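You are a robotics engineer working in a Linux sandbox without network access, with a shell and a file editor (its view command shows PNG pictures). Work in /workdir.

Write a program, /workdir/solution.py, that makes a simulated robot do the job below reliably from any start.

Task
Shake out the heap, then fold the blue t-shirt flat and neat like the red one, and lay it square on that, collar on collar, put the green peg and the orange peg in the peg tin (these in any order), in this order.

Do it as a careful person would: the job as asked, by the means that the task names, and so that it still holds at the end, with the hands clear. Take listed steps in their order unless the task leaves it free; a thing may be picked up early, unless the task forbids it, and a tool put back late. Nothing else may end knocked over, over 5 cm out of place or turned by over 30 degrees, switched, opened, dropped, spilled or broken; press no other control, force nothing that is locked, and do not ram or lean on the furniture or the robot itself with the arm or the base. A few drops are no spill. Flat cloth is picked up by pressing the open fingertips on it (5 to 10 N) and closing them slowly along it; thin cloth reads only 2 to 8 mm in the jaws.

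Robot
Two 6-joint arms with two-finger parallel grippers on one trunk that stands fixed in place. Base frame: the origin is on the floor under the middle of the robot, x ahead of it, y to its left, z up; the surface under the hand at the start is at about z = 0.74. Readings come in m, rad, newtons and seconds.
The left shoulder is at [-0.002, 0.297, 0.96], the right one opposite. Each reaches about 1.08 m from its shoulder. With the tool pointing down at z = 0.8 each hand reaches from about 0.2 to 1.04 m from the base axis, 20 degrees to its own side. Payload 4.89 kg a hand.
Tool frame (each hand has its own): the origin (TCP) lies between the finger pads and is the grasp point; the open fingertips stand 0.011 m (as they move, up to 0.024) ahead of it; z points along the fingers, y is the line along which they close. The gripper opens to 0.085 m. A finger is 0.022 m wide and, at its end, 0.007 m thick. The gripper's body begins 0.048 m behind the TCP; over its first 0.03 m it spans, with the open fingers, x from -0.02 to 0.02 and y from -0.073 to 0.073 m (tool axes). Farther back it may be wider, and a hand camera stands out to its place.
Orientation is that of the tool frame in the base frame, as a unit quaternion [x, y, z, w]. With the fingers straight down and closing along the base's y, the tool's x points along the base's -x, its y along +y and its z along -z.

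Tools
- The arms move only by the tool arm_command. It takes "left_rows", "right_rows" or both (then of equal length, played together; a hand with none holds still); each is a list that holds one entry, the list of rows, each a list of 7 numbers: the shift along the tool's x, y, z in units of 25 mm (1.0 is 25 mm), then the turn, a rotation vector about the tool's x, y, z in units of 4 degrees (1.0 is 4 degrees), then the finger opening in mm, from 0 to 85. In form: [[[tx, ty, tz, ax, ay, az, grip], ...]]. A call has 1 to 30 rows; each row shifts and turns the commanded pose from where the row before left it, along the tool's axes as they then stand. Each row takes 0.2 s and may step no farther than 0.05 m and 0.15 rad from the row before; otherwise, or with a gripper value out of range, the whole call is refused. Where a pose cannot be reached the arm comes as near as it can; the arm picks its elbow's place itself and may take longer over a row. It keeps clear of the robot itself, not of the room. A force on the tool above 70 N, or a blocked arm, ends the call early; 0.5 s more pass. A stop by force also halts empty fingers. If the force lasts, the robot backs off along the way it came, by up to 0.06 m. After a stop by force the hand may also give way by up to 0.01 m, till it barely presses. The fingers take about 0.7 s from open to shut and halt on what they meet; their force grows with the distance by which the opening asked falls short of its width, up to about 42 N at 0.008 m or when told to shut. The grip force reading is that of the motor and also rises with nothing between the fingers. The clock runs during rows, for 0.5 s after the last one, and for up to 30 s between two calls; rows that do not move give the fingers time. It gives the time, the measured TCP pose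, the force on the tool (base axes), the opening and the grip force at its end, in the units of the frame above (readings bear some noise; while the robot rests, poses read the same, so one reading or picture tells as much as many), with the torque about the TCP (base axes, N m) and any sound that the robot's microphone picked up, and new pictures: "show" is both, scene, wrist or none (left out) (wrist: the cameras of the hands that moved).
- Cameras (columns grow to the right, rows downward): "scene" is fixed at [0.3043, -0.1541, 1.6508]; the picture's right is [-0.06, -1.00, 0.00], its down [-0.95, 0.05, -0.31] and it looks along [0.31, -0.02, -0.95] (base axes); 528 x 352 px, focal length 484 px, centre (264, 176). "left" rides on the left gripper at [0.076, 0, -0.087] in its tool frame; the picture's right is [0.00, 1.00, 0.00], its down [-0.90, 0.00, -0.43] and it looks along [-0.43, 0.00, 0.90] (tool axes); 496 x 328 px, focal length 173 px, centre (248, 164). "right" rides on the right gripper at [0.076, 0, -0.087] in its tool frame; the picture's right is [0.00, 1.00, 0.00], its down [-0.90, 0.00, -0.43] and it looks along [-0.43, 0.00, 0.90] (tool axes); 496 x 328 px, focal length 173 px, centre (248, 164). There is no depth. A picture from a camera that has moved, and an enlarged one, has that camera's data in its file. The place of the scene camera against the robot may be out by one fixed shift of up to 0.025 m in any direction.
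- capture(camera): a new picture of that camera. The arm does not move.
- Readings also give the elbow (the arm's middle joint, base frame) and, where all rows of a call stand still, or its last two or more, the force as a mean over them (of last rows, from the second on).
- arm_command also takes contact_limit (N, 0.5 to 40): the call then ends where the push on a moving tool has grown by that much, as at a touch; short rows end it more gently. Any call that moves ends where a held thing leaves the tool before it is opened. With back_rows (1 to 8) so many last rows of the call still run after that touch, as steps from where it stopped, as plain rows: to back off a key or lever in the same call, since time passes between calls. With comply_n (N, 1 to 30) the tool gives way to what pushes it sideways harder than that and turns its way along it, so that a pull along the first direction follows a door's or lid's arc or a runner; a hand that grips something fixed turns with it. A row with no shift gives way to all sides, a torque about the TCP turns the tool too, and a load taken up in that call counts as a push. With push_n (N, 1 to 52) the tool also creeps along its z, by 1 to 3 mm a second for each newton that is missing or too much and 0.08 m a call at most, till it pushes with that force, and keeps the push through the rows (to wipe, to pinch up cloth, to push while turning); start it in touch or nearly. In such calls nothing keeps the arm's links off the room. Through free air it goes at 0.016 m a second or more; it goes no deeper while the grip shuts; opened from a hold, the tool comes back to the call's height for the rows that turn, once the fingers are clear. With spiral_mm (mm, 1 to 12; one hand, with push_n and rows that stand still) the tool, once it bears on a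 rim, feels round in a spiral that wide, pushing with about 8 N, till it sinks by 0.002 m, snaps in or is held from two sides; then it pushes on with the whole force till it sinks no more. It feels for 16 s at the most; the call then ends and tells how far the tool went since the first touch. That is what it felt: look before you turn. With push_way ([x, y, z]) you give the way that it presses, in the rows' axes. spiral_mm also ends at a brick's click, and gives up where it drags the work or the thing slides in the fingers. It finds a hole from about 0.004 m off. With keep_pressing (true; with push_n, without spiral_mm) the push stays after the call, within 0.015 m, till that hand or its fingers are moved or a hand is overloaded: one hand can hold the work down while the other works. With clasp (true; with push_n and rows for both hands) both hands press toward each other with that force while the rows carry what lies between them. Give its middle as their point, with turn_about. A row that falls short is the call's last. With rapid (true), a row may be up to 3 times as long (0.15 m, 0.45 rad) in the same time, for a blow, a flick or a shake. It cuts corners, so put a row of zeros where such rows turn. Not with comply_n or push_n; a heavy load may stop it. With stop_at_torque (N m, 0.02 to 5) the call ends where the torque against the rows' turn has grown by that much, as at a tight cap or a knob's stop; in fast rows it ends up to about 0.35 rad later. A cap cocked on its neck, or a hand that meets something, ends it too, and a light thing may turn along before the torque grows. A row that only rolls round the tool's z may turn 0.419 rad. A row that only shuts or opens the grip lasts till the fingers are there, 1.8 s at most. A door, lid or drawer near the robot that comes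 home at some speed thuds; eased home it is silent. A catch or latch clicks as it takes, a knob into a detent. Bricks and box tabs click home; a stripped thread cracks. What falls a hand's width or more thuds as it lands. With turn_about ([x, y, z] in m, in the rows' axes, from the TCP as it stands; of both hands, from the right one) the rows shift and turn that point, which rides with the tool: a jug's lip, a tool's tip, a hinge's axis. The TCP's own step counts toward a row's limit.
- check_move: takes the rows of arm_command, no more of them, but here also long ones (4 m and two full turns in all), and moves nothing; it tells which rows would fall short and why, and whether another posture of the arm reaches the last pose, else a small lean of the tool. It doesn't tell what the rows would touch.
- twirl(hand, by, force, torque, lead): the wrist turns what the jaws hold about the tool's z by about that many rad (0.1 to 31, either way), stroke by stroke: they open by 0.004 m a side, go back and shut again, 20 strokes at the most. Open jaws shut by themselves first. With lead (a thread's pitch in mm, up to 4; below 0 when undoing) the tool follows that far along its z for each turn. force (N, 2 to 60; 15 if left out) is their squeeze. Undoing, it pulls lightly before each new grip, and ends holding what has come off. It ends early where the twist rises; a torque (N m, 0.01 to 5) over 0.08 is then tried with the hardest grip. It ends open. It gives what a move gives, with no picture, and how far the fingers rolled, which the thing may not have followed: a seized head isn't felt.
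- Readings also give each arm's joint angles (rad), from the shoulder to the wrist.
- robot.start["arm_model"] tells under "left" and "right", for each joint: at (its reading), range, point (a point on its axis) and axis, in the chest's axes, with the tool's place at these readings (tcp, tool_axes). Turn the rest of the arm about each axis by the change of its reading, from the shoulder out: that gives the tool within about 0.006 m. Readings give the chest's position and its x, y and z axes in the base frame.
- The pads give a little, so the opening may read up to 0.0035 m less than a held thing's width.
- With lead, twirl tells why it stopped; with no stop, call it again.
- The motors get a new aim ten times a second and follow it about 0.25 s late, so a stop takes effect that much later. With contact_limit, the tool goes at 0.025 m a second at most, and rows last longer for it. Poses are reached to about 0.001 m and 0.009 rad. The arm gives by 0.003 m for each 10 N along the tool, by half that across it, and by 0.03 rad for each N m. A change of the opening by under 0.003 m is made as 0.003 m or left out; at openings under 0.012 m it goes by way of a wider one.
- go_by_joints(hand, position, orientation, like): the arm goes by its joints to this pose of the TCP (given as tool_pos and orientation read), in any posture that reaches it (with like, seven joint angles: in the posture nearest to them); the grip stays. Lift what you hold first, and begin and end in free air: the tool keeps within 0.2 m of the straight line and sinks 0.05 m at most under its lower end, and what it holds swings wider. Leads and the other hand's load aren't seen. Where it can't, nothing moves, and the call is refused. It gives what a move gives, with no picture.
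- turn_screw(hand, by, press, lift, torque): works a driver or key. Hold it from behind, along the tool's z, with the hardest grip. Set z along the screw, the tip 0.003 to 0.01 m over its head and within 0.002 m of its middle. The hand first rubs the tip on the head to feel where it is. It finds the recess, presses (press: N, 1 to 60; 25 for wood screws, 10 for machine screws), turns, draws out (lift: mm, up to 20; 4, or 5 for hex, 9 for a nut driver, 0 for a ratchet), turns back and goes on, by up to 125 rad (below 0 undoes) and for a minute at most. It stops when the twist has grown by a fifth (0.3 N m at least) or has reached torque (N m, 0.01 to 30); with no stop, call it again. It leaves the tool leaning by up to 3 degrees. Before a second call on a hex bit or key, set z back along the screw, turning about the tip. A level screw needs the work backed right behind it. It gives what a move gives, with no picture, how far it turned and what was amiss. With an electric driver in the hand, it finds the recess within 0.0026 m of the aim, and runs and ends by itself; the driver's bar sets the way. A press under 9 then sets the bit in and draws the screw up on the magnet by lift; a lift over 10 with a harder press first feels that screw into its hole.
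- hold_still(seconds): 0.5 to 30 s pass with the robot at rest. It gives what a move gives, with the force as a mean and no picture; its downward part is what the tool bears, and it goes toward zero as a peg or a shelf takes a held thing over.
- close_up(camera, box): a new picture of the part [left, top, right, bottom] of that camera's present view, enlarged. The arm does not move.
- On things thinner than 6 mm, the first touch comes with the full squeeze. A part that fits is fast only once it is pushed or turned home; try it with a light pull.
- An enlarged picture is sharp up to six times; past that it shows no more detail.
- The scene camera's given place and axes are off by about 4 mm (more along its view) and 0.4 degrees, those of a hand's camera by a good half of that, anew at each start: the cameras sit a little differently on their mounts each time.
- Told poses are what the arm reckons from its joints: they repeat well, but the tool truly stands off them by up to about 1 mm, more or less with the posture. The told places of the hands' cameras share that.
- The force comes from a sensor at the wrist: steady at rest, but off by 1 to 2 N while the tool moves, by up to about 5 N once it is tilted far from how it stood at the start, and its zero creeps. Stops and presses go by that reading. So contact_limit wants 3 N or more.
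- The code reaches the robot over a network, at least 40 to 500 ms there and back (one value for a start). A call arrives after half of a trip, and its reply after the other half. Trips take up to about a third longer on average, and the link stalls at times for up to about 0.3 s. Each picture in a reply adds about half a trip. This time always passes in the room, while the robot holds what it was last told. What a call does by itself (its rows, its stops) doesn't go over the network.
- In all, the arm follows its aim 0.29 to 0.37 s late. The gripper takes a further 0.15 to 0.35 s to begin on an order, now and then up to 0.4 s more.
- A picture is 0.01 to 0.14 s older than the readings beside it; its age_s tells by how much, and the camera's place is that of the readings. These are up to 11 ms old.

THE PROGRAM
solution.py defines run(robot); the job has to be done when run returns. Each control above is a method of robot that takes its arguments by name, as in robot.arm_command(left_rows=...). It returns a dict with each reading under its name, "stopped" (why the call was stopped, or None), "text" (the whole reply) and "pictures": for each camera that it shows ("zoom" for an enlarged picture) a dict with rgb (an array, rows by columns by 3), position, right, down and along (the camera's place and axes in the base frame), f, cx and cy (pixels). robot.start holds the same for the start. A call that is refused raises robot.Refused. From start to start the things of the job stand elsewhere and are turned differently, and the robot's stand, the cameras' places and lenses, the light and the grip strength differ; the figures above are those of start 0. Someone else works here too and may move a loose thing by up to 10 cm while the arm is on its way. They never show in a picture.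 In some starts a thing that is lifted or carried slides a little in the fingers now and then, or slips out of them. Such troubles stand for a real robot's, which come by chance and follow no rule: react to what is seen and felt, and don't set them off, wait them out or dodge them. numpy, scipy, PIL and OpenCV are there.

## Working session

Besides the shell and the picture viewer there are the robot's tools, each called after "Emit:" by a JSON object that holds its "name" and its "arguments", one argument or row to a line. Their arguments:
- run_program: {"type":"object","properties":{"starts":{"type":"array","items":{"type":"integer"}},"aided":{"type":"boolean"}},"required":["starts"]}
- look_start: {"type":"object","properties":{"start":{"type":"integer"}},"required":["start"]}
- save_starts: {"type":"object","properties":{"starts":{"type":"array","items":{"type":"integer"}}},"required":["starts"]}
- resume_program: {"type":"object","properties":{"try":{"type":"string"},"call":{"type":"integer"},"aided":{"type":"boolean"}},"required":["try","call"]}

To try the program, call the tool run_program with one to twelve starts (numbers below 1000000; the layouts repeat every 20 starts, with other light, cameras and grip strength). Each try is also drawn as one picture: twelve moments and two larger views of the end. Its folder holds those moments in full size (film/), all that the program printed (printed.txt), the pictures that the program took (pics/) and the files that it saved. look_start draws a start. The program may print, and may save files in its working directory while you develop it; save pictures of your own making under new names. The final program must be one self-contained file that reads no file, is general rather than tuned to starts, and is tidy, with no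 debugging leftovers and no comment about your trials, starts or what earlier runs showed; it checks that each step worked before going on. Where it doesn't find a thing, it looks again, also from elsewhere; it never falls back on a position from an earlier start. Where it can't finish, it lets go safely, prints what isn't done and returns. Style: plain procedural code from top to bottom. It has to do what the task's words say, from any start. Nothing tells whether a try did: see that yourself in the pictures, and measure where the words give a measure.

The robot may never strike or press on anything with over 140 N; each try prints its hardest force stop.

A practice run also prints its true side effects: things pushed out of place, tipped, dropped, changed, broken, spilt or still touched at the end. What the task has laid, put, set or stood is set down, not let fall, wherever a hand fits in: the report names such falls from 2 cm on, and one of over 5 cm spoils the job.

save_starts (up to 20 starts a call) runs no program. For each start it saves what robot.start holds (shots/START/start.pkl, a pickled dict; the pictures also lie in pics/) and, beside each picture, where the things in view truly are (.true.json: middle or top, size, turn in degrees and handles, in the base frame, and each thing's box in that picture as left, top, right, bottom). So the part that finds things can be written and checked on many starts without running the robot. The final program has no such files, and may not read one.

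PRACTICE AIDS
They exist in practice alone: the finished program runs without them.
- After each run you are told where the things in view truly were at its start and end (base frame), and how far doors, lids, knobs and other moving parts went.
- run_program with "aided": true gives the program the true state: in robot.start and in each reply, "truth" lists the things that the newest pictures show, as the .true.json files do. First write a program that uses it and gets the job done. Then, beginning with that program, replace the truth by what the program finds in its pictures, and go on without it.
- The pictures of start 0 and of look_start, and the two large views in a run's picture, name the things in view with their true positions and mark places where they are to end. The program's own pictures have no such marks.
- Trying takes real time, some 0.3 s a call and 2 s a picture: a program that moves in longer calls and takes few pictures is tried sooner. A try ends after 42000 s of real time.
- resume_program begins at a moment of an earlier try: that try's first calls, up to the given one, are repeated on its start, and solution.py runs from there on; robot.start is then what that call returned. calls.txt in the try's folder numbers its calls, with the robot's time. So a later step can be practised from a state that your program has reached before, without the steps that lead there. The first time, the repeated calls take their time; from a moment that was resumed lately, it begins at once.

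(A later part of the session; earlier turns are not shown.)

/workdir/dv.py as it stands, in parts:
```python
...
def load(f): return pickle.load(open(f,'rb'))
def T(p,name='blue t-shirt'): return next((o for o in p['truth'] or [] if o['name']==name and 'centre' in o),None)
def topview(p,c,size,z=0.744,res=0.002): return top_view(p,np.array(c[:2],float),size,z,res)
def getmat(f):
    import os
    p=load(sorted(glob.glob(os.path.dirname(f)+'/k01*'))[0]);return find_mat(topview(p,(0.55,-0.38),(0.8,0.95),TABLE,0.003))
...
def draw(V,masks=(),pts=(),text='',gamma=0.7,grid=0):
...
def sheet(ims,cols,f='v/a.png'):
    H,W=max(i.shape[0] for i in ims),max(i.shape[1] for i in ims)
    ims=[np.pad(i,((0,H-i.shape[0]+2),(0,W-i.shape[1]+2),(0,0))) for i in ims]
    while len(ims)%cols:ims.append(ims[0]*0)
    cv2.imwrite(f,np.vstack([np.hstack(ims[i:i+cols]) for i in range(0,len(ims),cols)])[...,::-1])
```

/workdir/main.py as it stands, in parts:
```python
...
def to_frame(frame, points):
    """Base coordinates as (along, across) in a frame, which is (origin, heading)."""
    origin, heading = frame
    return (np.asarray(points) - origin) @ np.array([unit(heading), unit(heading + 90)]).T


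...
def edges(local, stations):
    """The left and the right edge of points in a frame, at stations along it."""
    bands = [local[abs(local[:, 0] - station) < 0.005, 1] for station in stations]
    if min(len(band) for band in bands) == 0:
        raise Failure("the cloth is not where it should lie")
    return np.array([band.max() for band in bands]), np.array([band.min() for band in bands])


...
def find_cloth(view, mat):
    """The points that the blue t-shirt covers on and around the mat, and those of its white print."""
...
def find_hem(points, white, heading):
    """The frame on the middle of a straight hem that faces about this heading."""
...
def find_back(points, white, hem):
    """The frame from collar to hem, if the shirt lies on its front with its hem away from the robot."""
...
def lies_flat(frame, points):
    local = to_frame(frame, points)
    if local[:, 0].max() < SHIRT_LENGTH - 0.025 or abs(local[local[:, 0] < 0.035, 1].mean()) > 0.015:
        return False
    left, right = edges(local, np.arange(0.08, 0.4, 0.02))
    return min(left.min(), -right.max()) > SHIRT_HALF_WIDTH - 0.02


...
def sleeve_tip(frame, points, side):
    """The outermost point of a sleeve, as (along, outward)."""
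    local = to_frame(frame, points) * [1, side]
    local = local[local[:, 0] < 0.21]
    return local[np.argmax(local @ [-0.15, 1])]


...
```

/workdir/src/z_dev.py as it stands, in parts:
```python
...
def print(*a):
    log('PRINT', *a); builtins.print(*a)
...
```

```bash
cd /workdir; cat src/d_job.py src/y_round.py src/z_dev.py; cat /tmp/e4.py; cat ed.py
```

```text
# ---------------------------------------------------------------- the job

def search(find, name, centre, size, z, height, cell):
    """Look for a thing around a place, and again from higher up and from either side."""
    for shift, widen in ((0, 1), (0, 1.3), (0.1, 1.3), (-0.1, 1.3)):
        found = find(look(np.add(centre, (0, shift)), np.multiply(size, widen), z, min(height * widen, 0.6), cell))
        if found is not None:
            return found
    raise Failure(f"{name} is not to be seen")


def locate_pile(centre):
    return search(find_pile, "the red t-shirt", centre, (0.36, 0.4), PILE_TOP - 0.007, 0.36, 0.0015)


def locate_bundle(mat, frame):
    points, _ = find_cloth(look(frame[0], (0.38, 0.36), TABLE + 0.018, 0.44, 0.0015), mat)
    return measure_bundle(frame, points)


def is_neat(bundle, pile):
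    return (-0.008 < bundle["length"] - pile["length"] < 0.032 and -0.014 < bundle["width"] - pile["width"] < 0.022
            and bundle["excess"] < 0.015 and abs(bundle["askew"]) < 7)


def fold_shirt(mat, pile):
    """Shake the shirt out and fold it to the size of the red one. Gives the frame where the bundle lies."""
    neck = np.array([max(0.3, mat["low"][0] - 0.01), min(mat["middle"][1] + 0.045, pile["right"] - 0.265)])
    width = pile["width"] - 0.003
    frame, points = fold_sides(mat, *spread(mat, neck), width)
    for _ in range(3):
        try:
            return fold_in_half(frame, points)
        except Failure as failure:
            print(f"While folding the t-shirt in half, {failure}.")
            let_go(from_frame(frame, 0.04, 0))
        points, _ = look_at_cloth(mat)
        if not is_strip(frame, points, width):
            break
        frame = centred(frame, points, np.arange(0.08, 0.37, 0.01))
    raise Failure("it could not be folded in half")


def stack_shirt(mat, bundle, pile, take_back):
    """Lay the bundle on the red t-shirt, collar on collar. True if it lies well; if not, it may be taken back."""
    length = bundle["length"]
    carry(bundle["frame"], TABLE, (from_frame(pile["frame"], -length / 2, 0), pile["frame"][1]), PILE_TOP, length)
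    collar, square = search(lambda view: find_stacked(view, mat, pile), "the folded t-shirt",
                            pile["frame"][0], (0.36, 0.4), PILE_TOP + 0.012, 0.42, 0.0015)
    if take_back and not square:
        print("The t-shirt lies badly on the pile; it goes back to the mat.")
        carry((from_frame(collar, 0.006 - length, 0), collar[1]), PILE_TOP, bundle["frame"], TABLE, length)
    return square


def do_shirt(mat):
    pile, folded_at = locate_pile(mat["middle"] + [-0.11, 0.4]), None
    for tries_left in reversed(range(6)):
        try:
            frame, folded_at = folded_at or fold_shirt(mat, pile), None
            pile = locate_pile(pile["frame"][0])
            bundle = locate_bundle(mat, frame)
            if not is_neat(bundle, pile):
                raise Failure("it does not lie neatly folded")
            folded_at = frame
            if stack_shirt(mat, bundle, pile, take_back=tries_left > 1):
                return
            if tries_left <= 1:
                break
        except Failure as failure:
            print(f"While working on the t-shirt, {failure}.")
            let_go(mat["middle"], 1.12)
    raise Failure("it does not lie neat and square on the red one")


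def lift_peg_into(tin, peg, side, shift):
    """Grip the peg, shift from its middle, and set it down along the tin on one side of its middle line."""
    grip = at(peg["middle"] + shift * unit(peg["heading"]), TABLE + 0.008)
    move({"right": [(grip + 0.09 * UP, down(peg["heading"]), 34), (grip + 0.04 * UP,)]})
    if move({"right": [(grip,)]}, contact_limit=5) and place_of("right")[2] > TABLE + 0.011:
        raise Failure("the fingers met something above the table")
    play({"right": staying("right", [13] * 6)})
    if not 14 < opening_of("right") < 19:
        raise Failure("the fingers missed the peg")
    heading = wrap(tin["heading"], -80, 180)
    spot = from_frame((tin["middle"], heading), shift, side * 0.0085)
    move({"right": [(at(grip, TIN_RIM + 0.02),), (at((spot[0], grip[1]), TIN_RIM + 0.02),),
                    (at(spot, TIN_RIM + 0.02), down(heading, 8, heading + 90 * side))]})
    move({"right": [(at(spot, TABLE + 0.015),)]}, contact_limit=4)
    if place_of("right")[2] > TIN_RIM - 0.002:
        raise Failure("the peg met the rim")
    play({"right": staying("right", [22] * 5)})
    move({"right": [(at(spot, TIN_RIM + 0.05),)]}, step=0.025)


def put_peg(mat, colour, side):
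    around, size = mat["middle"] + [0.08, 0.39], (0.26, 0.36)
    for shift in (0, 0, 0.007, -0.007, 0, None):
        tin = search(lambda view: find_tin(view, mat), "the peg tin", around, size, TIN_RIM, 0.28, 0.001)
        peg = search(lambda view: find_peg(view, colour, mat, tin), f"the {colour} peg", around, size, TABLE + 0.012, 0.3, 0.001)
        if peg["in_tin"]:
            return
        if shift is None:
            raise Failure(f"the {colour} peg would not go into the tin")
        try:
            lift_peg_into(tin, peg, side, shift)
        except Failure as failure:
            print(f"While moving the {colour} peg, {failure}.")
            let_go(peg["middle"], TIN_RIM + 0.02)


def run(robot):
    state.update(robot=robot, reply=robot.start, gap={hand: 85 for hand in SIDE})
    try:
        mat = search(find_mat, "the heap on its mat", (0.52, -0.37), (0.8, 0.92), TABLE, 0.57, 0.003)
    except Failure as failure:
        print(f"Nothing is done: {failure}.")
        return
    for task, step, arguments in (("folding and stacking the blue t-shirt", do_shirt, ()),
                                  ("putting the green peg in the tin", put_peg, ("green", -1)),
                                  ("putting the orange peg in the tin", put_peg, ("orange", 1))):
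        try:
            step(mat, *arguments)
            print(f"Done: {task}.")
        except Failure as failure:
            print(f"Not done: {task}, since {failure}.")
            let_go(mat["middle"])


OPT = dict(relay=1, test='', pegs=0)
PILES = [(0.456, -0.006), (0.35, 0.056), (0.413, -0.013), (0.363, 0.067), (0.461, 0.009), (0.406, 0.001), (0.409, 0.037), (0.412, 0.018), (0.42, -0.02), (0.414, -0.053),
         (0.351, 0.117), (0.358, 0.083), (0.457, 0.037), (0.355, -0.054), (0.414, -0.01), (0.359, -0.035), (0.356, -0.001), (0.462, -0.071), (0.455, 0.02), (0.398, -0.041)]
VAR = {9: dict(test='halfslip'), 14: dict(test='back'), 15: dict(test='back'), 2: dict(test='back'), 18: dict(test='scramble', seed=1), 13: dict(test='scramble', seed=2), 5: dict(test='scramble', seed=3),
       10: dict(test='scramble', seed=4)}
def setup():
    global front_shows, carry, fold_sides, is_neat, turn_over, put_peg, look_at_cloth, find_stacked, spread
    o = truth(); sg = int(np.sign(o['own_corners'][2][1] - o['centre'][1]))
    k = int(np.linalg.norm(np.array(PILES) - truth('folded red t-shirt')['centre'][:2], axis=1).argmin())
    OPT.update(VAR.get(k, {})); log(k, sg, OPT)
    F = dict(globals()); test = OPT['test']
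    def first(key):
        D[key] = D.get(key, 0) + 1
        return D[key] == 1
    def front_shows(mat, middle):
        return sg > 0 if ismock() else F['front_shows'](mat, middle)
    def drop(hand):
        play({hand: staying(hand, [20] * 5 + [0] * 4)}); raise Failure('TEST')
    def find_stacked(*a):
        r = F['find_stacked'](*a)
        return r and (r[0], r[1] and test != 'back')
    def is_neat(*a): return F['is_neat'](*a) and (test != 'back' or first('neat'))
    def spread(mat, neck):
        if test == 'scramble' and first('scramble') and not ismock():
            rng = np.random.default_rng(OPT['seed']); points, _ = F['look_at_cloth'](mat)
            if pinch({'right': (points.mean(0) + 0.06 * unit(rng.uniform(0, 360)), down(0))}, 40, 0.03, 0.1):
                move({'right': [(at(mat['middle'], 1.15),), (at(mat['middle'], 1.15), down(rng.choice([-80, 80]))), (at(mat['middle'] + 0.05 * unit(rng.uniform(0, 360)), 0.84),)]})
                release({'right': 0.08 * UP})
        D['t0'] = state['reply']['time_s']
        r = F['spread'](mat, neck); D['t0'] = 1e9
        builtins.print('flat at', state['reply']['time_s'])
        if test == 'back' and not first('spread'): raise StopIteration
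        return r
    def look_at_cloth(mat):
        r = F['look_at_cloth'](mat)
        if state['reply']['time_s'] > D['t0'] + 300: raise StopIteration
        return r
    def turn_over(targets, *a):
        if test == 'halfslip' and len(targets) == 2 and first('slip'):
            move({h: [(place_of(h) + [0.05, 0, 0.08],), (place_of(h) + [0.15, 0, 0.11],)] for h in SIDE}); drop('right')
        F['turn_over'](targets, *a)
    def put_peg(*a):
        if not OPT['pegs']: raise StopIteration
        F['put_peg'](*a)


# ================================================================ development harness
import os, pickle, builtins, traceback, sys
np.set_printoptions(precision=3, suppress=True, linewidth=200)
D = dict(hook=lambda: None, n=0, k=0, truth=[], tag='mat', stack=[])
def ismock(): return type(state['robot'].inner).__name__ == 'Mock'
def log(*a):
    if ismock():
        if os.environ.get('LOUD'): builtins.print(*a)
    else:
        with open('log.txt', 'a') as f: builtins.print(*a, file=f)
def truth(name='blue t-shirt'): return next((o for o in D['truth'] if o['name'] == name and 'centre' in o), None)
def merge(r):
    T = r.get('truth')
    if not T or not r.get('pictures'): return
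    if isinstance(T, dict): T = T['things']
    T = [o for o in T if 'centre' in o]
    D['truth'] = T + [o for o in D['truth'] if o['name'] not in [t['name'] for t in T]]
def keep(pic, tag):
    if ismock(): return
    D['k'] += 1
    pickle.dump({**{k: np.array(v) for k, v in pic.items()}, 'truth': D['truth'], 'call': D['n']}, open(f"k{D['k']:02d}_{tag}.pkl", 'wb'))
class Spy:
    def __init__(s, inner): s.inner = inner; s.start = inner.start; s.Refused = inner.Refused; merge(inner.start)
    def __getattr__(s, name):
        def call(**kw):
            r = getattr(s.inner, name)(**kw); D['n'] += 1; merge(r)
            if name == 'arm_command':
                t = f"{D['n']} {'/'.join(D['stack'][-2:])} t={r['time_s']:.1f} "
                for h in SIDE:
                    if h + '_rows' in kw:
                        p = np.array(r[h + '_tool_pos']) + Rotation.from_quat(r[h + '_orientation']).apply(FINGER * UP)
                        t += f"{h[0]}:{p} F{np.round(r[h + '_ft_force']).astype(int)} o={r[h + '_opening'] * 1000:.1f} "
                log(t, r['stopped'] or '')
            if name == 'close_up' and not D.get('quiet'):
                keep(r['pictures']['zoom'], D['tag']); o = truth()
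                if o and not ismock(): log('    seen', D['tag'], 'top', o['top_z'], 'open', o['lies_open'])
                if D['tag'] in OBLIQUE and D.get('looking'): oblique('left', D['looking'], 0.4 if D['tag'] != 'half' else 0.26, 'o' + D['tag'])
                D['tag'] = 'look'
            if name == 'capture' and kw['camera'] == 'scene': keep(r['pictures']['scene'], 'scene')
            return r
        return call
def oblique(h, c, size, tag):
    if ismock(): return
    pic = state['reply']['pictures'][h]
    uv = project(pic, [(c[0] + a * size / 2, c[1] + b * size / 2, z) for a in (-1, 1) for b in (-1, 1) for z in (0.74, 0.83)])
    lo, hi = uv.min(0), uv.max(0); w = min(496, max(hi[0] - lo[0], (hi[1] - lo[1]) * 496 / 328)); s = np.array([w, w * 328 / 496])
    lo = np.clip((lo + hi - s) / 2, 0, np.array([496, 328]) - s); D['quiet'] = 1
    keep(state['robot'].close_up(camera=h, box=[int(round(v)) for v in (*lo, *(lo + s))])['pictures']['zoom'], tag); D['quiet'] = 0
OBLIQUE = ()
def short(r):
    import re
    return re.sub(r'(\d\.\d{3})\d+', r'\1', re.sub(r'np\.float\d+|array|np\.', '', str(r)))
def traced(name, tag=None, show=False):
    f = globals()[name]
    def g(*a, **k):
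        D['stack'].append(name)
        try: r = f(*a, **k)
        finally: D['stack'].pop()
        if tag: D['tag'] = tag
        if show: log('    ', name, '->', short(r))
        if ismock() and hasattr(state['robot'].inner, 'after'): r = state['robot'].inner.after(name, a, k, r)
        return r
    globals()[name] = g
for _n, _t in dict(shake_out='lay1', hang_by_hem='hem', hang_by_shoulders='top', fold_in='tuck', fold_sleeve='sleeve', fold_hem_corner='corner', fold_in_half='half',
                   carry='end', lift_peg_into='peg', let_go='letgo', look=None, pinch=None, release=None,
                   shake=None, turn_over=None, scoop=None).items():
    traced(_n, _t)
for _n in ('find_mat', 'find_pile', 'find_hem', 'find_back', 'lies_flat', 'measure_bundle', 'sleeve_tip', 'find_stacked', 'find_tin', 'find_peg', 'front_is_up', 'is_neat', 'is_strip'):
    traced(_n, show=True)
_locate_pile = locate_pile
def locate_pile(c):
    tag, D['tag'] = D['tag'], 'pile'
    try: return _locate_pile(c)
    finally: D['tag'] = tag
traced('far_ends', show=True)
_play = play
def play(paths, **k):
    try: r = _play(paths, **k)
    except Failure:
        log('    TEXT', state['reply']['text'][:700].replace('\n', ' | ')); raise
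    for h, P in paths.items():
        e = np.linalg.norm(place_of(h) - P[-1][0])
        if e > 0.006 and 'push_n' not in k and 'contact_limit' not in k: log('    SHORT', h, round(e, 3))
    return r
def print(*a):
    log('PRINT', *a); builtins.print(*a)
def slot(name=''):
    for i in range(99):
        try: os.close(os.open(f'/workdir/slots/{name}{i}', os.O_CREAT | os.O_EXCL)); return i
        except FileExistsError: pass
_run = run
def run(robot):
    state['robot'] = robot = Spy(robot)
    setup()
    try: _run(robot)
    except StopIteration: builtins.print('test over')
    except Exception:
        if ismock(): raise
        log(traceback.format_exc()); builtins.print('crashed')
exec(open('/workdir/dv.py').read())
import re
mm=lambda a:np.round(np.array(a)*1000).astype(int)
for d in sorted(glob.glob('data/01[123]_start*')):
    fs=sorted(glob.glob(d+'/k*.pkl'));L=open(d+'/log.txt').read().split('\n')
    for i,f in enumerate(fs):
        if not f.endswith('_top.pkl'):continue
        p=load(f);o=T(p);q=load(fs[i-1]);b=T(q)
        if not o or not b:continue
        rows=[l for l in L if re.match(r'\d+ ',l) and q['call']<int(l.split()[0])<p['call']]
        pin=[l for l in rows if 'pinch' in l][-1];lay=[l for l in rows if l.split()[1]=='hang_by_shoulders']
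        if len(lay)<2:continue
        g=lambda l:np.array([[float(v) for v in m.split()] for m in re.findall(r'[lr]:\[([^\]]*)\]',l)])
        P,Q=g(pin),g(lay[-1]);u=unit(heading_of(P[0,:2]-P[1,:2])-90)
        drop=(P[:,:2].mean(0)-b['neck'][:2])@u;after=Q[:,0].mean()-o['neck'][0]
        print(f[8:-8],'span',mm(np.linalg.norm(P[0]-P[1])),'drop',mm(drop),'after',mm(after),'BAD' if drop-after>0.018 else '   ','o',re.findall(r'o=([\d.]+)',pin),'len',mm(np.mean(o['own_corners'][:2],0)[0]-o['neck'][0]),'z',o['neck'][2],'F',re.findall(r'F(\[[^\]]*\])',lay[0]))
import re
def sub(path,a,b):
    s=open(path).read();assert s.count(a)==1,(path,a[:50],s.count(a));open(path,'w').write(s.replace(a,b))
def func(path,name,new):
    s=open(path).read();m=re.search(rf'^def {name}\(.*?(?=^def |^# -----|\Z)',s,re.S|re.M);assert m,name
    tail='' if m.end()==len(s) else '\n\n'
    open(path,'w').write(s[:m.start()]+(new.strip('\n')+'\n'+tail if new else '')+s[m.end():])
A,B,C,Dj='src/a_move.py','src/b_see.py','src/c_cloth.py','src/d_job.py'
```

```bash
cd /workdir; python3 /tmp/e4.py; cat row.py; cat tv.py; cat dv.py
```

```text
_start300/k08 span 320 drop 56 after 55     o ['2.5', '2.8'] len 414 z 0.742 F ['[2 1 0]', '[ 0 -1 -1]']
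_start301/k07 span 318 drop 52 after 60     o ['3.9', '4.8'] len 417 z 0.742 F ['[ 0  1 -1]', '[0 0 0]']
_start301/k09 span 319 drop 54 after 62     o ['2.8', '4.5'] len 418 z 0.742 F ['[ 0  1 -1]', '[0 0 0]']
_start303/k08 span 314 drop 53 after 56     o ['2.9', '3.6'] len 418 z 0.742 F ['[0 0 0]', '[-1  0  0]']
_start306/k07 span 316 drop 55 after 57     o ['2.4', '4.4'] len 420 z 0.742 F ['[ 0 -1 -1]', '[ 0  0 -1]']
_start307/k07 span 315 drop 54 after 55     o ['2.3', '3.2'] len 417 z 0.742 F ['[1 2 0]', '[0 0 0]']
_start309/k07 span 315 drop 48 after 55     o ['2.6', '3.2'] len 420 z 0.742 F ['[ 2 -1 -1]', '[ 1 -1  0]']
_start310/k07 span 317 drop 57 after 59     o ['2.9', '4.0'] len 418 z 0.742 F ['[ 0  0 -1]', '[ 1  0 -1]']
_start311/k08 span 314 drop 58 after 58     o ['2.3', '4.8'] len 414 z 0.743 F ['[-1  0 -1]', '[0 0 0]']
_start313/k07 span 317 drop 49 after 54     o ['2.8', '3.2'] len 419 z 0.742 F ['[2 0 0]', '[0 0 0]']
_start316/k07 span 319 drop 48 after 54     o ['2.4', '2.4'] len 422 z 0.742 F ['[0 0 0]', '[ 0  0 -1]']
_start317/k08 span 320 drop 59 after 62     o ['3.7', '3.2'] len 418 z 0.743 F ['[ 0 -2 -1]', '[-1  0  0]']
_start319/k08 span 316 drop 55 after 58     o ['3.2', '3.2'] len 420 z 0.742 F ['[-2  0  0]', '[0 0 0]']
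_start329/k07 span 315 drop 53 after 55     o ['2.4', '2.7'] len 420 z 0.742 F ['[ 1  0 -1]', '[0 0 0]']
_start329/k25 span 319 drop 60 after 55     o ['2.4', '2.7'] len 413 z 0.742 F ['[ 1  0 -2]', '[ 1  0 -1]']
_start338/k12 span 319 drop 84 after 25 BAD o ['2.8', '2.4'] len 354 z 0.742 F ['[ 1  0 -1]', '[1 0 0]']
_start338/k14 span 315 drop 63 after 57     o ['3.2', '3.2'] len 411 z 0.742 F ['[ 2  1 -1]', '[0 0 0]']
_start338/k16 span 318 drop 57 after 62     o ['2.8', '3.2'] len 417 z 0.742 F ['[ 1  1 -1]', '[ 0  0 -1]']
_start339/k08 span 318 drop 66 after 4 BAD o ['2.8', '5.2'] len 353 z 0.742 F ['[ 0  1 -2]', '[0 0 0]']
_start339/k10 span 316 drop 60 after 32 BAD o ['3.6', '3.6'] len 382 z 0.742 F ['[ 0  1 -1]', '[0 0 0]']
_start339/k12 span 317 drop 62 after 28 BAD o ['3.6', '3.2'] len 380 z 0.742 F ['[ 0  0 -2]', '[0 0 0]']
_start339/k14 span 317 drop 63 after 28 BAD o ['5.2', '2.8'] len 380 z 0.742 F ['[ 0  2 -2]', '[0 1 0]']
"""python3 row.py res sx sy round tags starts... : one row per start with the given tags"""
import sys
exec(open('/workdir/dv.py').read())
res,sx,sy=map(float,sys.argv[1:4]);rows=[]
for s in sys.argv[6:]:
    ims=[]
    for f in sorted(glob.glob(f'data/{sys.argv[4]}_start{s}/k*.pkl')):
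        if f.split('_')[-1][:-4] not in sys.argv[5].split(',') or len(ims)>=int(__import__('os').environ.get('N',99)):continue
        p=load(f);o=T(p);c=o['centre'] if o else None
        if o is None:
            M=getmat(f);c=box_around(find_cloth(topview(p,M['middle'],(0.54,0.62)),M)[0])['middle']
        V=topview(p,c,(sx,sy),0.755 if 'half' in f else 0.746,res)
        ims.append(draw(V,[],o['own_corners']+[o['neck']] if o else [],f.split('start')[-1][:-4],0.6,0.05))
    rows.append(ims)
n=max(map(len,rows));sheet([i for r in rows for i in r+[r[0]*0]*(n-len(r))],n)
"""python3 tv.py cols res size_x size_y glob... : top views centred on the shirt's true middle"""
import sys
exec(open('/workdir/dv.py').read())
cols,res,sx,sy=int(sys.argv[1]),*map(float,sys.argv[2:5]);ims=[]
for g in sys.argv[5:]:
    for f in sorted(glob.glob('data/'+g+'.pkl')):
        p=load(f);o=T(p);end='end' in f or 'pressed' in f
        c=T(p,'folded red t-shirt')['centre'] if end else o['centre']
        V=topview(p,c,(sx,sy),0.80 if end else 0.755 if 'half' in f else 0.746,res)
        im=draw(V,[],o['own_corners']+[o['neck']],f.split('start')[-1][:-4],0.6,0.05)
        if end:
            r=T(p,'folded red t-shirt');u,v=unit(r['yaw']+90),unit(r['yaw']+180)
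            cv2.polylines(im,[np.array([px(V,np.array(c[:2])+a*0.1145*u+b*0.0945*v) for a,b in((1,1),(1,-1),(-1,-1),(-1,1))])],True,(0,255,0),1)
        ims.append(im)
sheet(ims,cols)
import pickle,glob,numpy as np,cv2
np.set_printoptions(precision=3,suppress=True,linewidth=200)
exec(open('src/a_move.py').read()+open('src/b_see.py').read())
def load(f): return pickle.load(open(f,'rb'))
def T(p,name='blue t-shirt'): return next((o for o in p['truth'] or [] if o['name']==name and 'centre' in o),None)
def topview(p,c,size,z=0.744,res=0.002): return top_view(p,np.array(c[:2],float),size,z,res)
def getmat(f):
    import os
    p=load(sorted(glob.glob(os.path.dirname(f)+'/k01*'))[0]);return find_mat(topview(p,(0.55,-0.38),(0.8,0.95),TABLE,0.003))
def px(V,q): return (int(round((V['xy'][0,0,1]-q[1])/V['cell'])),int(round((V['xy'][0,0,0]-q[0])/V['cell'])))
def draw(V,masks=(),pts=(),text='',gamma=0.7,grid=0):
    im=np.ascontiguousarray(np.clip(255*(V['rgb']/255)**gamma,0,255).astype(np.uint8));im[~V['seen']]=0
    if grid:
        for x in np.arange(0,1,grid):
            for y in np.arange(-1,1,grid):cv2.circle(im,px(V,(x,y)),1 if round(x*100)%10==0 and round(y*100)%10==0 else 0,(255,255,0),-1)
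    for m,c in zip(masks,[(0,255,0),(255,0,255),(0,255,255)]):
        if m.dtype!=bool:
            k=np.zeros(V['seen'].shape,bool);ij=np.round((V['xy'][0,0]-m)/V['cell']).astype(int);k[ij[:,0],ij[:,1]]=1;m=k
        cv2.drawContours(im,cv2.findContours(m.astype(np.uint8),cv2.RETR_LIST,cv2.CHAIN_APPROX_NONE)[0],-1,c,1)
    for q in pts:cv2.circle(im,px(V,q),2,(255,0,0),-1)
    for i,t in enumerate(text.split('\n')):cv2.putText(im,t,(2,11+12*i),0,0.38,(255,255,255),1)
    return im
def rect(im,V,frame,l,w,c=(0,255,0)):
    cv2.polylines(im,[np.array([px(V,from_frame(frame,a*l/2,b*w/2)) for a,b in((1,1),(1,-1),(-1,-1),(-1,1))])],True,c,1)
def sheet(ims,cols,f='v/a.png'):
    H,W=max(i.shape[0] for i in ims),max(i.shape[1] for i in ims)
    ims=[np.pad(i,((0,H-i.shape[0]+2),(0,W-i.shape[1]+2),(0,0))) for i in ims]
    while len(ims)%cols:ims.append(ims[0]*0)
    cv2.imwrite(f,np.vstack([np.hstack(ims[i:i+cols]) for i in range(0,len(ims),cols)])[...,::-1])
```

```bash
cd /workdir; N=8 python3 row.py 0.0025 0.54 0.58 013 hem,top 339 338 329
```

```text
(no output)
```

View /workdir/v/a.png

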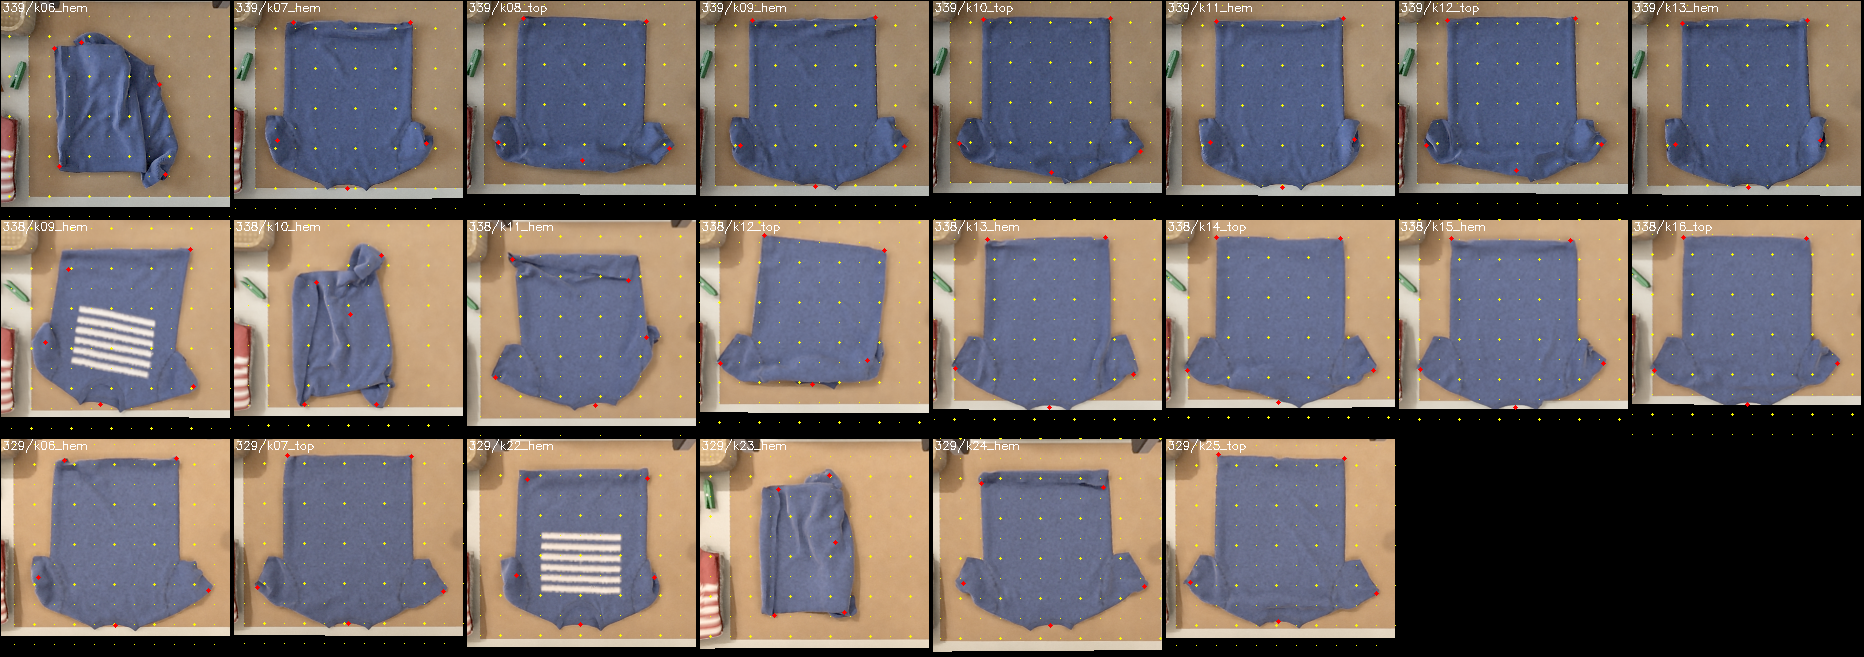

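```bash
cd /workdir; cat > /tmp/e5.py <<'E'
exec(open('/workdir/dv.py').read())
import re
mm=lambda a:np.round(np.array(a)*1000).astype(int)
for d in sorted(glob.glob('data/01[0123]_start*')):
    fs=sorted(glob.glob(d+'/k*.pkl'))
    for i,f in enumerate(fs):
        if not f.endswith('_top.pkl'):continue
        p=load(f);o=T(p);q=load(fs[i-1]);M=getmat(f)
        if not o: continue
        pts,wh=find_cloth(topview(q,M['middle'],(0.54,0.62),0.745),M)
        hem=find_hem(pts,wh,0); fr=hem and find_back(pts,wh,hem)
        if not fr: print(f,'no frame');continue
        ac=np.arange(0.11,0.161,0.01)
        L=edges(to_frame(fr,pts)[:,::-1],ac)[1];R=edges(to_frame(fr,pts)[:,::-1],-ac)[1]
        p2,w2=find_cloth(topview(p,M['middle'],(0.54,0.62),0.745),M)
        h2=find_hem(p2,w2,0); f2=h2 and find_back(p2,w2,h2)
        s=''
        if f2:
            lo=to_frame(f2,p2);l,r=edges(lo,np.arange(0.08,0.33,0.02))
            s=f"len {mm(lo[:,0].max())} top {mm(lo[lo[:,0]<0.035,1].mean())} w {mm(min(l.min(),-r.max()))} flat {lies_flat(f2,p2)} tips {mm(sleeve_tip(f2,p2,1))}{mm(sleeve_tip(f2,p2,-1))}"
        print(f[5:8],f[14:-8],'L',mm(L),'R',mm(R),'len',mm(np.mean(o['own_corners'][:2],0)[0]-o['neck'][0]),s)
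E
python3 /tmp/e5.py; ls runs | tail -30; grep -n "hang_by_shoulders\|seen" data/013_start339/log.txt | head -40
```

```text
011 281/k07 L [33 37 41 45 49 53] R [29 33 37 41 45 47] len 418 len 437 top -3 w 162 flat True tips [114 239][110 239]
011 281/k28 L [36 41 46 49 52 56] R [37 36 40 44 48 51] len 416 len 442 top -11 w 158 flat True tips [118 254][ 62 179]
011 283/k08 L [29 35 40 46 50 54] R [26 30 34 40 43 47] len 416 len 439 top -5 w 161 flat True tips [100 243][ 59 188]
011 286/k07 L [34 38 42 46 48 52] R [28 34 38 44 48 54] len 417 len 440 top -10 w 159 flat True tips [111 248][107 236]
011 286/k27 L [36 42 48 55 64 71] R [29 33 36 42 44 46] len 394 len 431 top -12 w 159 flat True tips [109 256][ 72 213]
011 288/k08 L [28 32 36 43 45 49] R [27 33 37 44 50 54] len 410 len 430 top -5 w 157 flat True tips [104 219][127 223]
011 289/k12 L [33 38 43 51 52 57] R [25 28 31 35 38 43] len 419 len 435 top -9 w 157 flat True tips [130 224][ 98 238]
011 290/k07 L [32 38 42 47 49 53] R [25 28 34 40 44 48] len 416 len 439 top -5 w 159 flat True tips [111 234][105 240]
011 291/k08 L [31 35 39 43 46 50] R [25 30 34 38 44 50] len 412 len 433 top -7 w 158 flat True tips [134 220][114 222]
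011 291/k27 L [27 30 35 39 42 47] R [27 32 39 47 54 63] len 346 len 384 top 11 w 156 flat False tips [  9 190][ 68 236]
011 291/k28 L [5 5 7 7 8 8] R [ 8 12 14 17 19 23] len 313 len 376 top 6 w 156 flat False tips [  2 189][ 59 242]
011 291/k29 L [8 8 5 5 2 0] R [12 11 11 13 14 12] len 298 len 380 top 35 w 148 flat False tips [  0 176][ 63 255]
011 293/k07 L [30 37 41 45 47 51] R [27 30 34 40 44 50] len 415 len 436 top -15 w 158 flat True tips [110 243][121 233]
011 295/k07 L [33 37 43 46 48 52] R [28 30 34 39 43 49] len 420 len 433 top -4 w 162 flat True tips [104 241][106 241]
011 296/k07 L [31 35 41 43 47 51] R [25 29 33 39 43 49] len 414 len 430 top -4 w 159 flat True tips [ 93 233][121 234]
011 297/k08 L [16 20 25 29 33 36] R [12 18 22 25 29 35] len 420 len 427 top -7 w 160 flat True tips [116 225][110 231]
011 299/k08 L [30 32 37 41 46 48] R [27 30 36 41 47 50] len 417 len 429 top -5 w 159 flat True tips [ 97 238][ 54 185]
011 299/k09 L [30 34 40 44 49 53] R [26 32 38 43 47 49] len 402 len 412 top -11 w 159 flat True tips [100 238][ 47 186]
012 300/k08 L [27 31 35 39 44 48] R [23 29 34 40 46 50] len 414 len 432 top -4 w 157 flat True tips [121 221][115 235]
012 301/k07 L [35 37 41 45 47 51] R [30 34 38 40 44 50] len 417 len 438 top -17 w 156 flat False tips [116 242][104 232]
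012 301/k09 L [31 35 39 45 47 51] R [28 32 36 42 46 50] len 418 len 438 top 0 w 161 flat True tips [120 221][107 243]
012 303/k08 L [29 35 38 42 46 49] R [24 27 33 37 42 48] len 418 len 438 top -1 w 162 flat True tips [131 223][115 237]
012 306/k07 L [30 33 37 42 46 49] R [25 28 34 37 43 46] len 420 len 433 top -2 w 160 flat True tips [118 233][108 237]
012 307/k07 L [34 36 41 45 49 51] R [28 31 37 43 49 52] len 417 len 429 top -1 w 163 flat True tips [112 233][115 241]
012 309/k07 L [35 35 38 42 44 46] R [27 31 34 36 40 46] len 420 len 432 top -5 w 161 flat True tips [118 224][102 242]
012 310/k07 L [31 35 39 43 46 50] R [26 30 36 40 44 49] len 418 len 435 top -2 w 160 flat True tips [117 223][118 237]
012 311/k08 L [31 36 39 44 47 50] R [27 30 35 42 45 52] len 414 len 433 top 0 w 161 flat True tips [106 230][118 234]
012 313/k07 L [34 38 42 44 46 48] R [25 29 33 39 43 47] len 419 len 440 top -3 w 162 flat True tips [113 218][111 246]
012 316/k07 L [34 40 44 46 47 51] R [28 32 36 40 44 48] len 422 len 437 top -4 w 162 flat True tips [132 221][109 243]
012 317/k08 L [26 31 35 37 42 46] R [25 29 34 40 45 49] len 418 len 434 top -1 w 162 flat True tips [110 238][132 200]
012 319/k08 L [26 31 35 38 43 48] R [22 27 31 36 39 46] len 420 len 435 top -2 w 161 flat True tips [126 220][127 226]
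013 329/k07 L [28 32 35 37 41 45] R [22 24 29 33 37 43] len 420 len 437 top -3 w 161 flat True tips [107 234][101 248]
013 329/k25 L [29 33 37 42 46 53] R [30 34 39 45 48 54] len 413 len 428 top 0 w 162 flat True tips [105 239][ 91 250]
013 338/k12 L [31 34 39 43 46 51] R [37 50 64 79 88 99] len 354 len 374 top 74 w 152 flat False tips [ 36 226][ 75 181]
013 338/k14 L [26 30 34 38 40 46] R [28 30 34 38 44 50] len 411 len 432 top -35 w 155 flat False tips [106 248][ 96 232]
013 338/k16 L [21 27 29 33 37 41] R [27 29 29 33 37 43] len 417 len 423 top 1 w 160 flat True tips [ 89 237][113 235]
013 339/k08 L [31 35 39 43 47 52] R [27 31 37 43 47 52] len 353 len 389 top -4 w 159 flat False tips [ 81 219][ 71 237]
013 339/k10 L [31 33 37 41 46 50] R [26 30 34 39 43 49] len 382 len 420 top -41 w 155 flat False tips [117 233][ 85 234]
013 339/k12 L [31 35 37 41 45 52] R [26 30 34 40 46 51] len 380 len 416 top -32 w 154 flat False tips [109 231][ 89 226]
013 339/k14 L [28 33 37 41 44 48] R [24 29 33 39 44 50] len 380 len 420 top -41 w 154 flat False tips [ 90 218][ 99 225]
010_start276
010_start277
011_start281
011_start283
011_start286
011_start288
011_start289
011_start290
011_start291
011_start293
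011_start295
011_start296
011_start297
011_start299
012_start300
012_start301
012_start303
012_start306
012_start307
012_start309
012_start310
012_start311
012_start313
012_start316
012_start317
012_start319
013_start325
013_start329
013_start338
013_start339
3:    seen mat top 0.85 open 0.19
6:    seen pile top 0.85 open 0.19
9:    seen look top 0.85 open 0.19
26:    seen lay1 top 0.784 open 0.62
35:    seen hem top 0.777 open 0.6
46:    seen hem top 0.771 open 0.92
51:33 hang_by_shoulders/pinch t=122.8 l:[ 0.367 -0.22   0.748] F[ 0  0 -1] o=36.0 r:[ 0.364 -0.54   0.746] F[-1 -1  0] o=36.4  
52:34 hang_by_shoulders/pinch t=131.9 l:[ 0.368 -0.222  0.745] F[2 1 7] o=2.8 r:[ 0.364 -0.54   0.742] F[2 0 7] o=5.2  
53:35 hang_by_shoulders t=135.6 l:[ 0.68  -0.229  1.204] F[ 0  1 -2] o=2.8 r:[ 0.681 -0.553  1.205] F[0 0 0] o=3.6  
54:36 hang_by_shoulders/shake t=138.3 l:[ 0.68  -0.23   1.204] F[ 0  1 -2] o=2.8 r:[ 0.681 -0.554  1.205] F[ 0 -1  0] o=3.6  
55:37 hang_by_shoulders t=142.4 l:[ 0.363 -0.228  0.752] F[ 1  0 -1] o=2.8 r:[ 0.362 -0.552  0.753] F[ 0 -1  1] o=3.6  
56:38 hang_by_shoulders/release t=145.5 l:[ 0.364 -0.228  0.833] F[ 0  1 -1] o=29.6 r:[ 0.362 -0.552  0.833] F[ 0 -1  0] o=30.4  
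58:    seen top top 0.775 open 0.89
70:    seen hem top 0.764 open 0.95
75:49 hang_by_shoulders/pinch t=185.4 l:[ 0.355 -0.238  0.748] F[ 0  1 -1] o=36.4 r:[ 0.358 -0.557  0.746] F[ 0 -1  1] o=36.0  
76:50 hang_by_shoulders/pinch t=190.9 l:[ 0.356 -0.241  0.745] F[2 2 7] o=3.6 r:[ 0.358 -0.557  0.743] F[1 1 6] o=3.6  
77:51 hang_by_shoulders t=194.4 l:[ 0.678 -0.232  1.21 ] F[ 0  1 -1] o=3.2 r:[ 0.681 -0.55   1.209] F[0 0 0] o=3.6  
78:52 hang_by_shoulders/shake t=197.1 l:[ 0.679 -0.232  1.209] F[ 0  1 -1] o=3.2 r:[ 0.681 -0.55   1.209] F[0 0 0] o=3.6  
79:53 hang_by_shoulders t=201.2 l:[ 0.36  -0.229  0.752] F[ 0  0 -1] o=3.2 r:[ 0.359 -0.552  0.752] F[0 0 1] o=3.6  
80:54 hang_by_shoulders/release t=204.3 l:[ 0.36  -0.229  0.832] F[ 0  1 -1] o=30.4 r:[ 0.36  -0.552  0.832] F[ 0 -1  0] o=30.4  
82:    seen top top 0.765 open 0.93
95:    seen hem top 0.771 open 0.92
100:65 hang_by_shoulders/pinch t=244.9 l:[ 0.356 -0.237  0.747] F[ 0  0 -1] o=36.4 r:[ 0.355 -0.556  0.747] F[ 0 -1  1] o=36.0  
101:66 hang_by_shoulders/pinch t=250.6 l:[ 0.357 -0.239  0.744] F[2 1 7] o=3.6 r:[ 0.356 -0.556  0.743] F[1 0 7] o=3.2  
102:67 hang_by_shoulders t=254.4 l:[ 0.681 -0.232  1.204] F[ 0  0 -2] o=3.6 r:[ 0.681 -0.551  1.207] F[0 0 0] o=3.2  
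104:68 hang_by_shoulders/shake t=257.1 l:[ 0.682 -0.232  1.205] F[ 0  2 -2] o=3.6 r:[ 0.681 -0.551  1.207] F[ 0 -1  1] o=3.2  
105:69 hang_by_shoulders t=261.4 l:[ 0.359 -0.23   0.751] F[ 0  0 -2] o=3.6 r:[ 0.362 -0.551  0.752] F[1 0 1] o=3.2  
106:70 hang_by_shoulders/release t=264.5 l:[ 0.359 -0.23   0.832] F[ 0  0 -2] o=30.4 r:[ 0.362 -0.552  0.832] F[ 0 -1  1] o=30.4  
108:    seen top top 0.772 open 0.92
120:    seen hem top 0.767 open 0.92
125:81 hang_by_shoulders/pinch t=305.1 l:[ 0.356 -0.242  0.748] F[ 0  0 -1] o=36.4 r:[ 0.359 -0.561  0.746] F[ 0 -1  1] o=35.6  
126:82 hang_by_shoulders/pinch t=315.9 l:[ 0.357 -0.244  0.745] F[2 1 7] o=5.2 r:[ 0.36  -0.561  0.743] F[0 0 7] o=2.8  
127:83 hang_by_shoulders t=319.4 l:[ 0.682 -0.234  1.207] F[ 0  2 -2] o=3.6 r:[ 0.679 -0.551  1.211] F[0 1 0] o=2.8  
129:84 hang_by_shoulders/shake t=322.0 l:[ 0.682 -0.234  1.207] F[ 0  1 -1] o=3.6 r:[ 0.679 -0.551  1.21 ] F[-1  0  0] o=2.8  
130:85 hang_by_shoulders t=326.1 l:[ 0.358 -0.234  0.752] F[ 1  0 -1] o=3.6 r:[ 0.359 -0.553  0.752] F[0 0 1] o=2.8  
131:86 hang_by_shoulders/release t=329.1 l:[ 0.358 -0.234  0.832] F[ 0  0 -2] o=30.4 r:[ 0.359 -0.553  0.833] F[0 0 0] o=30.0  
133:    seen top top 0.765 open 0.92
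```

```bash
cd /workdir; cat > /tmp/e6.py <<'E'
exec(open('/workdir/dv.py').read())
ims=[]
for g in ['013_start339/k07*','013_start339/k08*','013_start339/k09*','013_start339/k10*','013_start329/k06*','013_start329/k07*','012_start319/k07*','012_start319/k08*']:
    f=glob.glob('data/'+g)[0];p=load(f);o=T(p);c=np.array(o['neck'][:2])
    V=topview(p,(0.39,c[1]),(0.24,0.56),0.746,0.0008)
    im=draw(V,[],o['own_corners']+[o['neck']],f.split('start')[-1][:-4],0.6)
    ims.append(im);print(f,{k:v for k,v in o.items() if k not in('box','name')})
sheet(ims,2)
E
python3 /tmp/e6.py | cut -c1-600
```

```text
data/013_start339/k07_hem.pkl {'centre': [0.499, -0.382, 0.745], 'corners': [[0.357, -0.202, 0.748], [0.361, -0.57, 0.753], [0.714, -0.538, 0.749], [0.714, -0.244, 0.75]], 'top_z': 0.771, 'own_corners': [[0.714, -0.244, 0.75], [0.714, -0.538, 0.749], [0.412, -0.578, 0.741], [0.42, -0.205, 0.741]], 'lies_open': 0.92, 'neck': [0.3, -0.38, 0.742]}
data/013_start339/k08_top.pkl {'centre': [0.49, -0.393, 0.746], 'corners': [[0.353, -0.588, 0.758], [0.708, -0.556, 0.747], [0.718, -0.247, 0.742], [0.371, -0.184, 0.746]], 'top_z': 0.775, 'own_corners': [[0.715, -0.249, 0.751], [0.708, -0.556, 0.747], [0.389, -0.613, 0.741], [0.405, -0.185, 0.741]], 'lies_open': 0.89, 'neck': [0.359, -0.396, 0.742]}
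data/013_start339/k09_hem.pkl {'centre': [0.493, -0.398, 0.744], 'corners': [[0.35, -0.209, 0.749], [0.38, -0.617, 0.755], [0.72, -0.55, 0.749], [0.712, -0.242, 0.751]], 'top_z': 0.764, 'own_corners': [[0.712, -0.242, 0.751], [0.72, -0.55, 0.749], [0.398, -0.624, 0.741], [0.4, -0.212, 0.741]], 'lies_open': 0.95, 'neck': [0.297, -0.401, 0.742]}
data/013_start339/k10_top.pkl {'centre': [0.486, -0.393, 0.745], 'corners': [[0.355, -0.192, 0.746], [0.386, -0.639, 0.747], [0.711, -0.55, 0.745], [0.708, -0.234, 0.75]], 'top_z': 0.765, 'own_corners': [[0.708, -0.234, 0.75], [0.711, -0.55, 0.745], [0.379, -0.625, 0.741], [0.398, -0.174, 0.741]], 'lies_open': 0.93, 'neck': [0.327, -0.402, 0.742]}
data/013_start329/k06_hem.pkl {'centre': [0.494, -0.403, 0.745], 'corners': [[0.351, -0.222, 0.75], [0.387, -0.638, 0.75], [0.714, -0.556, 0.75], [0.704, -0.256, 0.75]], 'top_z': 0.771, 'own_corners': [[0.71, -0.276, 0.746], [0.714, -0.556, 0.75], [0.385, -0.635, 0.742], [0.417, -0.21, 0.741]], 'lies_open': 0.94, 'neck': [0.297, -0.402, 0.742]}
data/013_start329/k07_top.pkl {'centre': [0.493, -0.41, 0.744], 'corners': [[0.382, -0.189, 0.749], [0.381, -0.648, 0.741], [0.719, -0.568, 0.745], [0.72, -0.257, 0.744]], 'top_z': 0.763, 'own_corners': [[0.72, -0.257, 0.744], [0.719, -0.568, 0.745], [0.381, -0.648, 0.741], [0.391, -0.182, 0.748]], 'lies_open': 0.97, 'neck': [0.3, -0.41, 0.742]}
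data/012_start319/k07_hem.pkl {'centre': [0.501, -0.411, 0.745], 'corners': [[0.345, -0.235, 0.745], [0.358, -0.586, 0.752], [0.723, -0.541, 0.75], [0.702, -0.247, 0.744]], 'top_z': 0.777, 'own_corners': [[0.706, -0.257, 0.742], [0.717, -0.546, 0.741], [0.444, -0.591, 0.741], [0.391, -0.256, 0.741]], 'lies_open': 0.91, 'neck': [0.304, -0.43, 0.742]}
data/012_start319/k08_top.pkl {'centre': [0.495, -0.393, 0.744], 'corners': [[0.37, -0.195, 0.748], [0.356, -0.582, 0.743], [0.718, -0.551, 0.743], [0.723, -0.236, 0.745]], 'top_z': 0.772, 'own_corners': [[0.723, -0.236, 0.745], [0.718, -0.551, 0.743], [0.41, -0.597, 0.748], [0.412, -0.175, 0.745]], 'lies_open': 0.95, 'neck': [0.3, -0.396, 0.742]}
```

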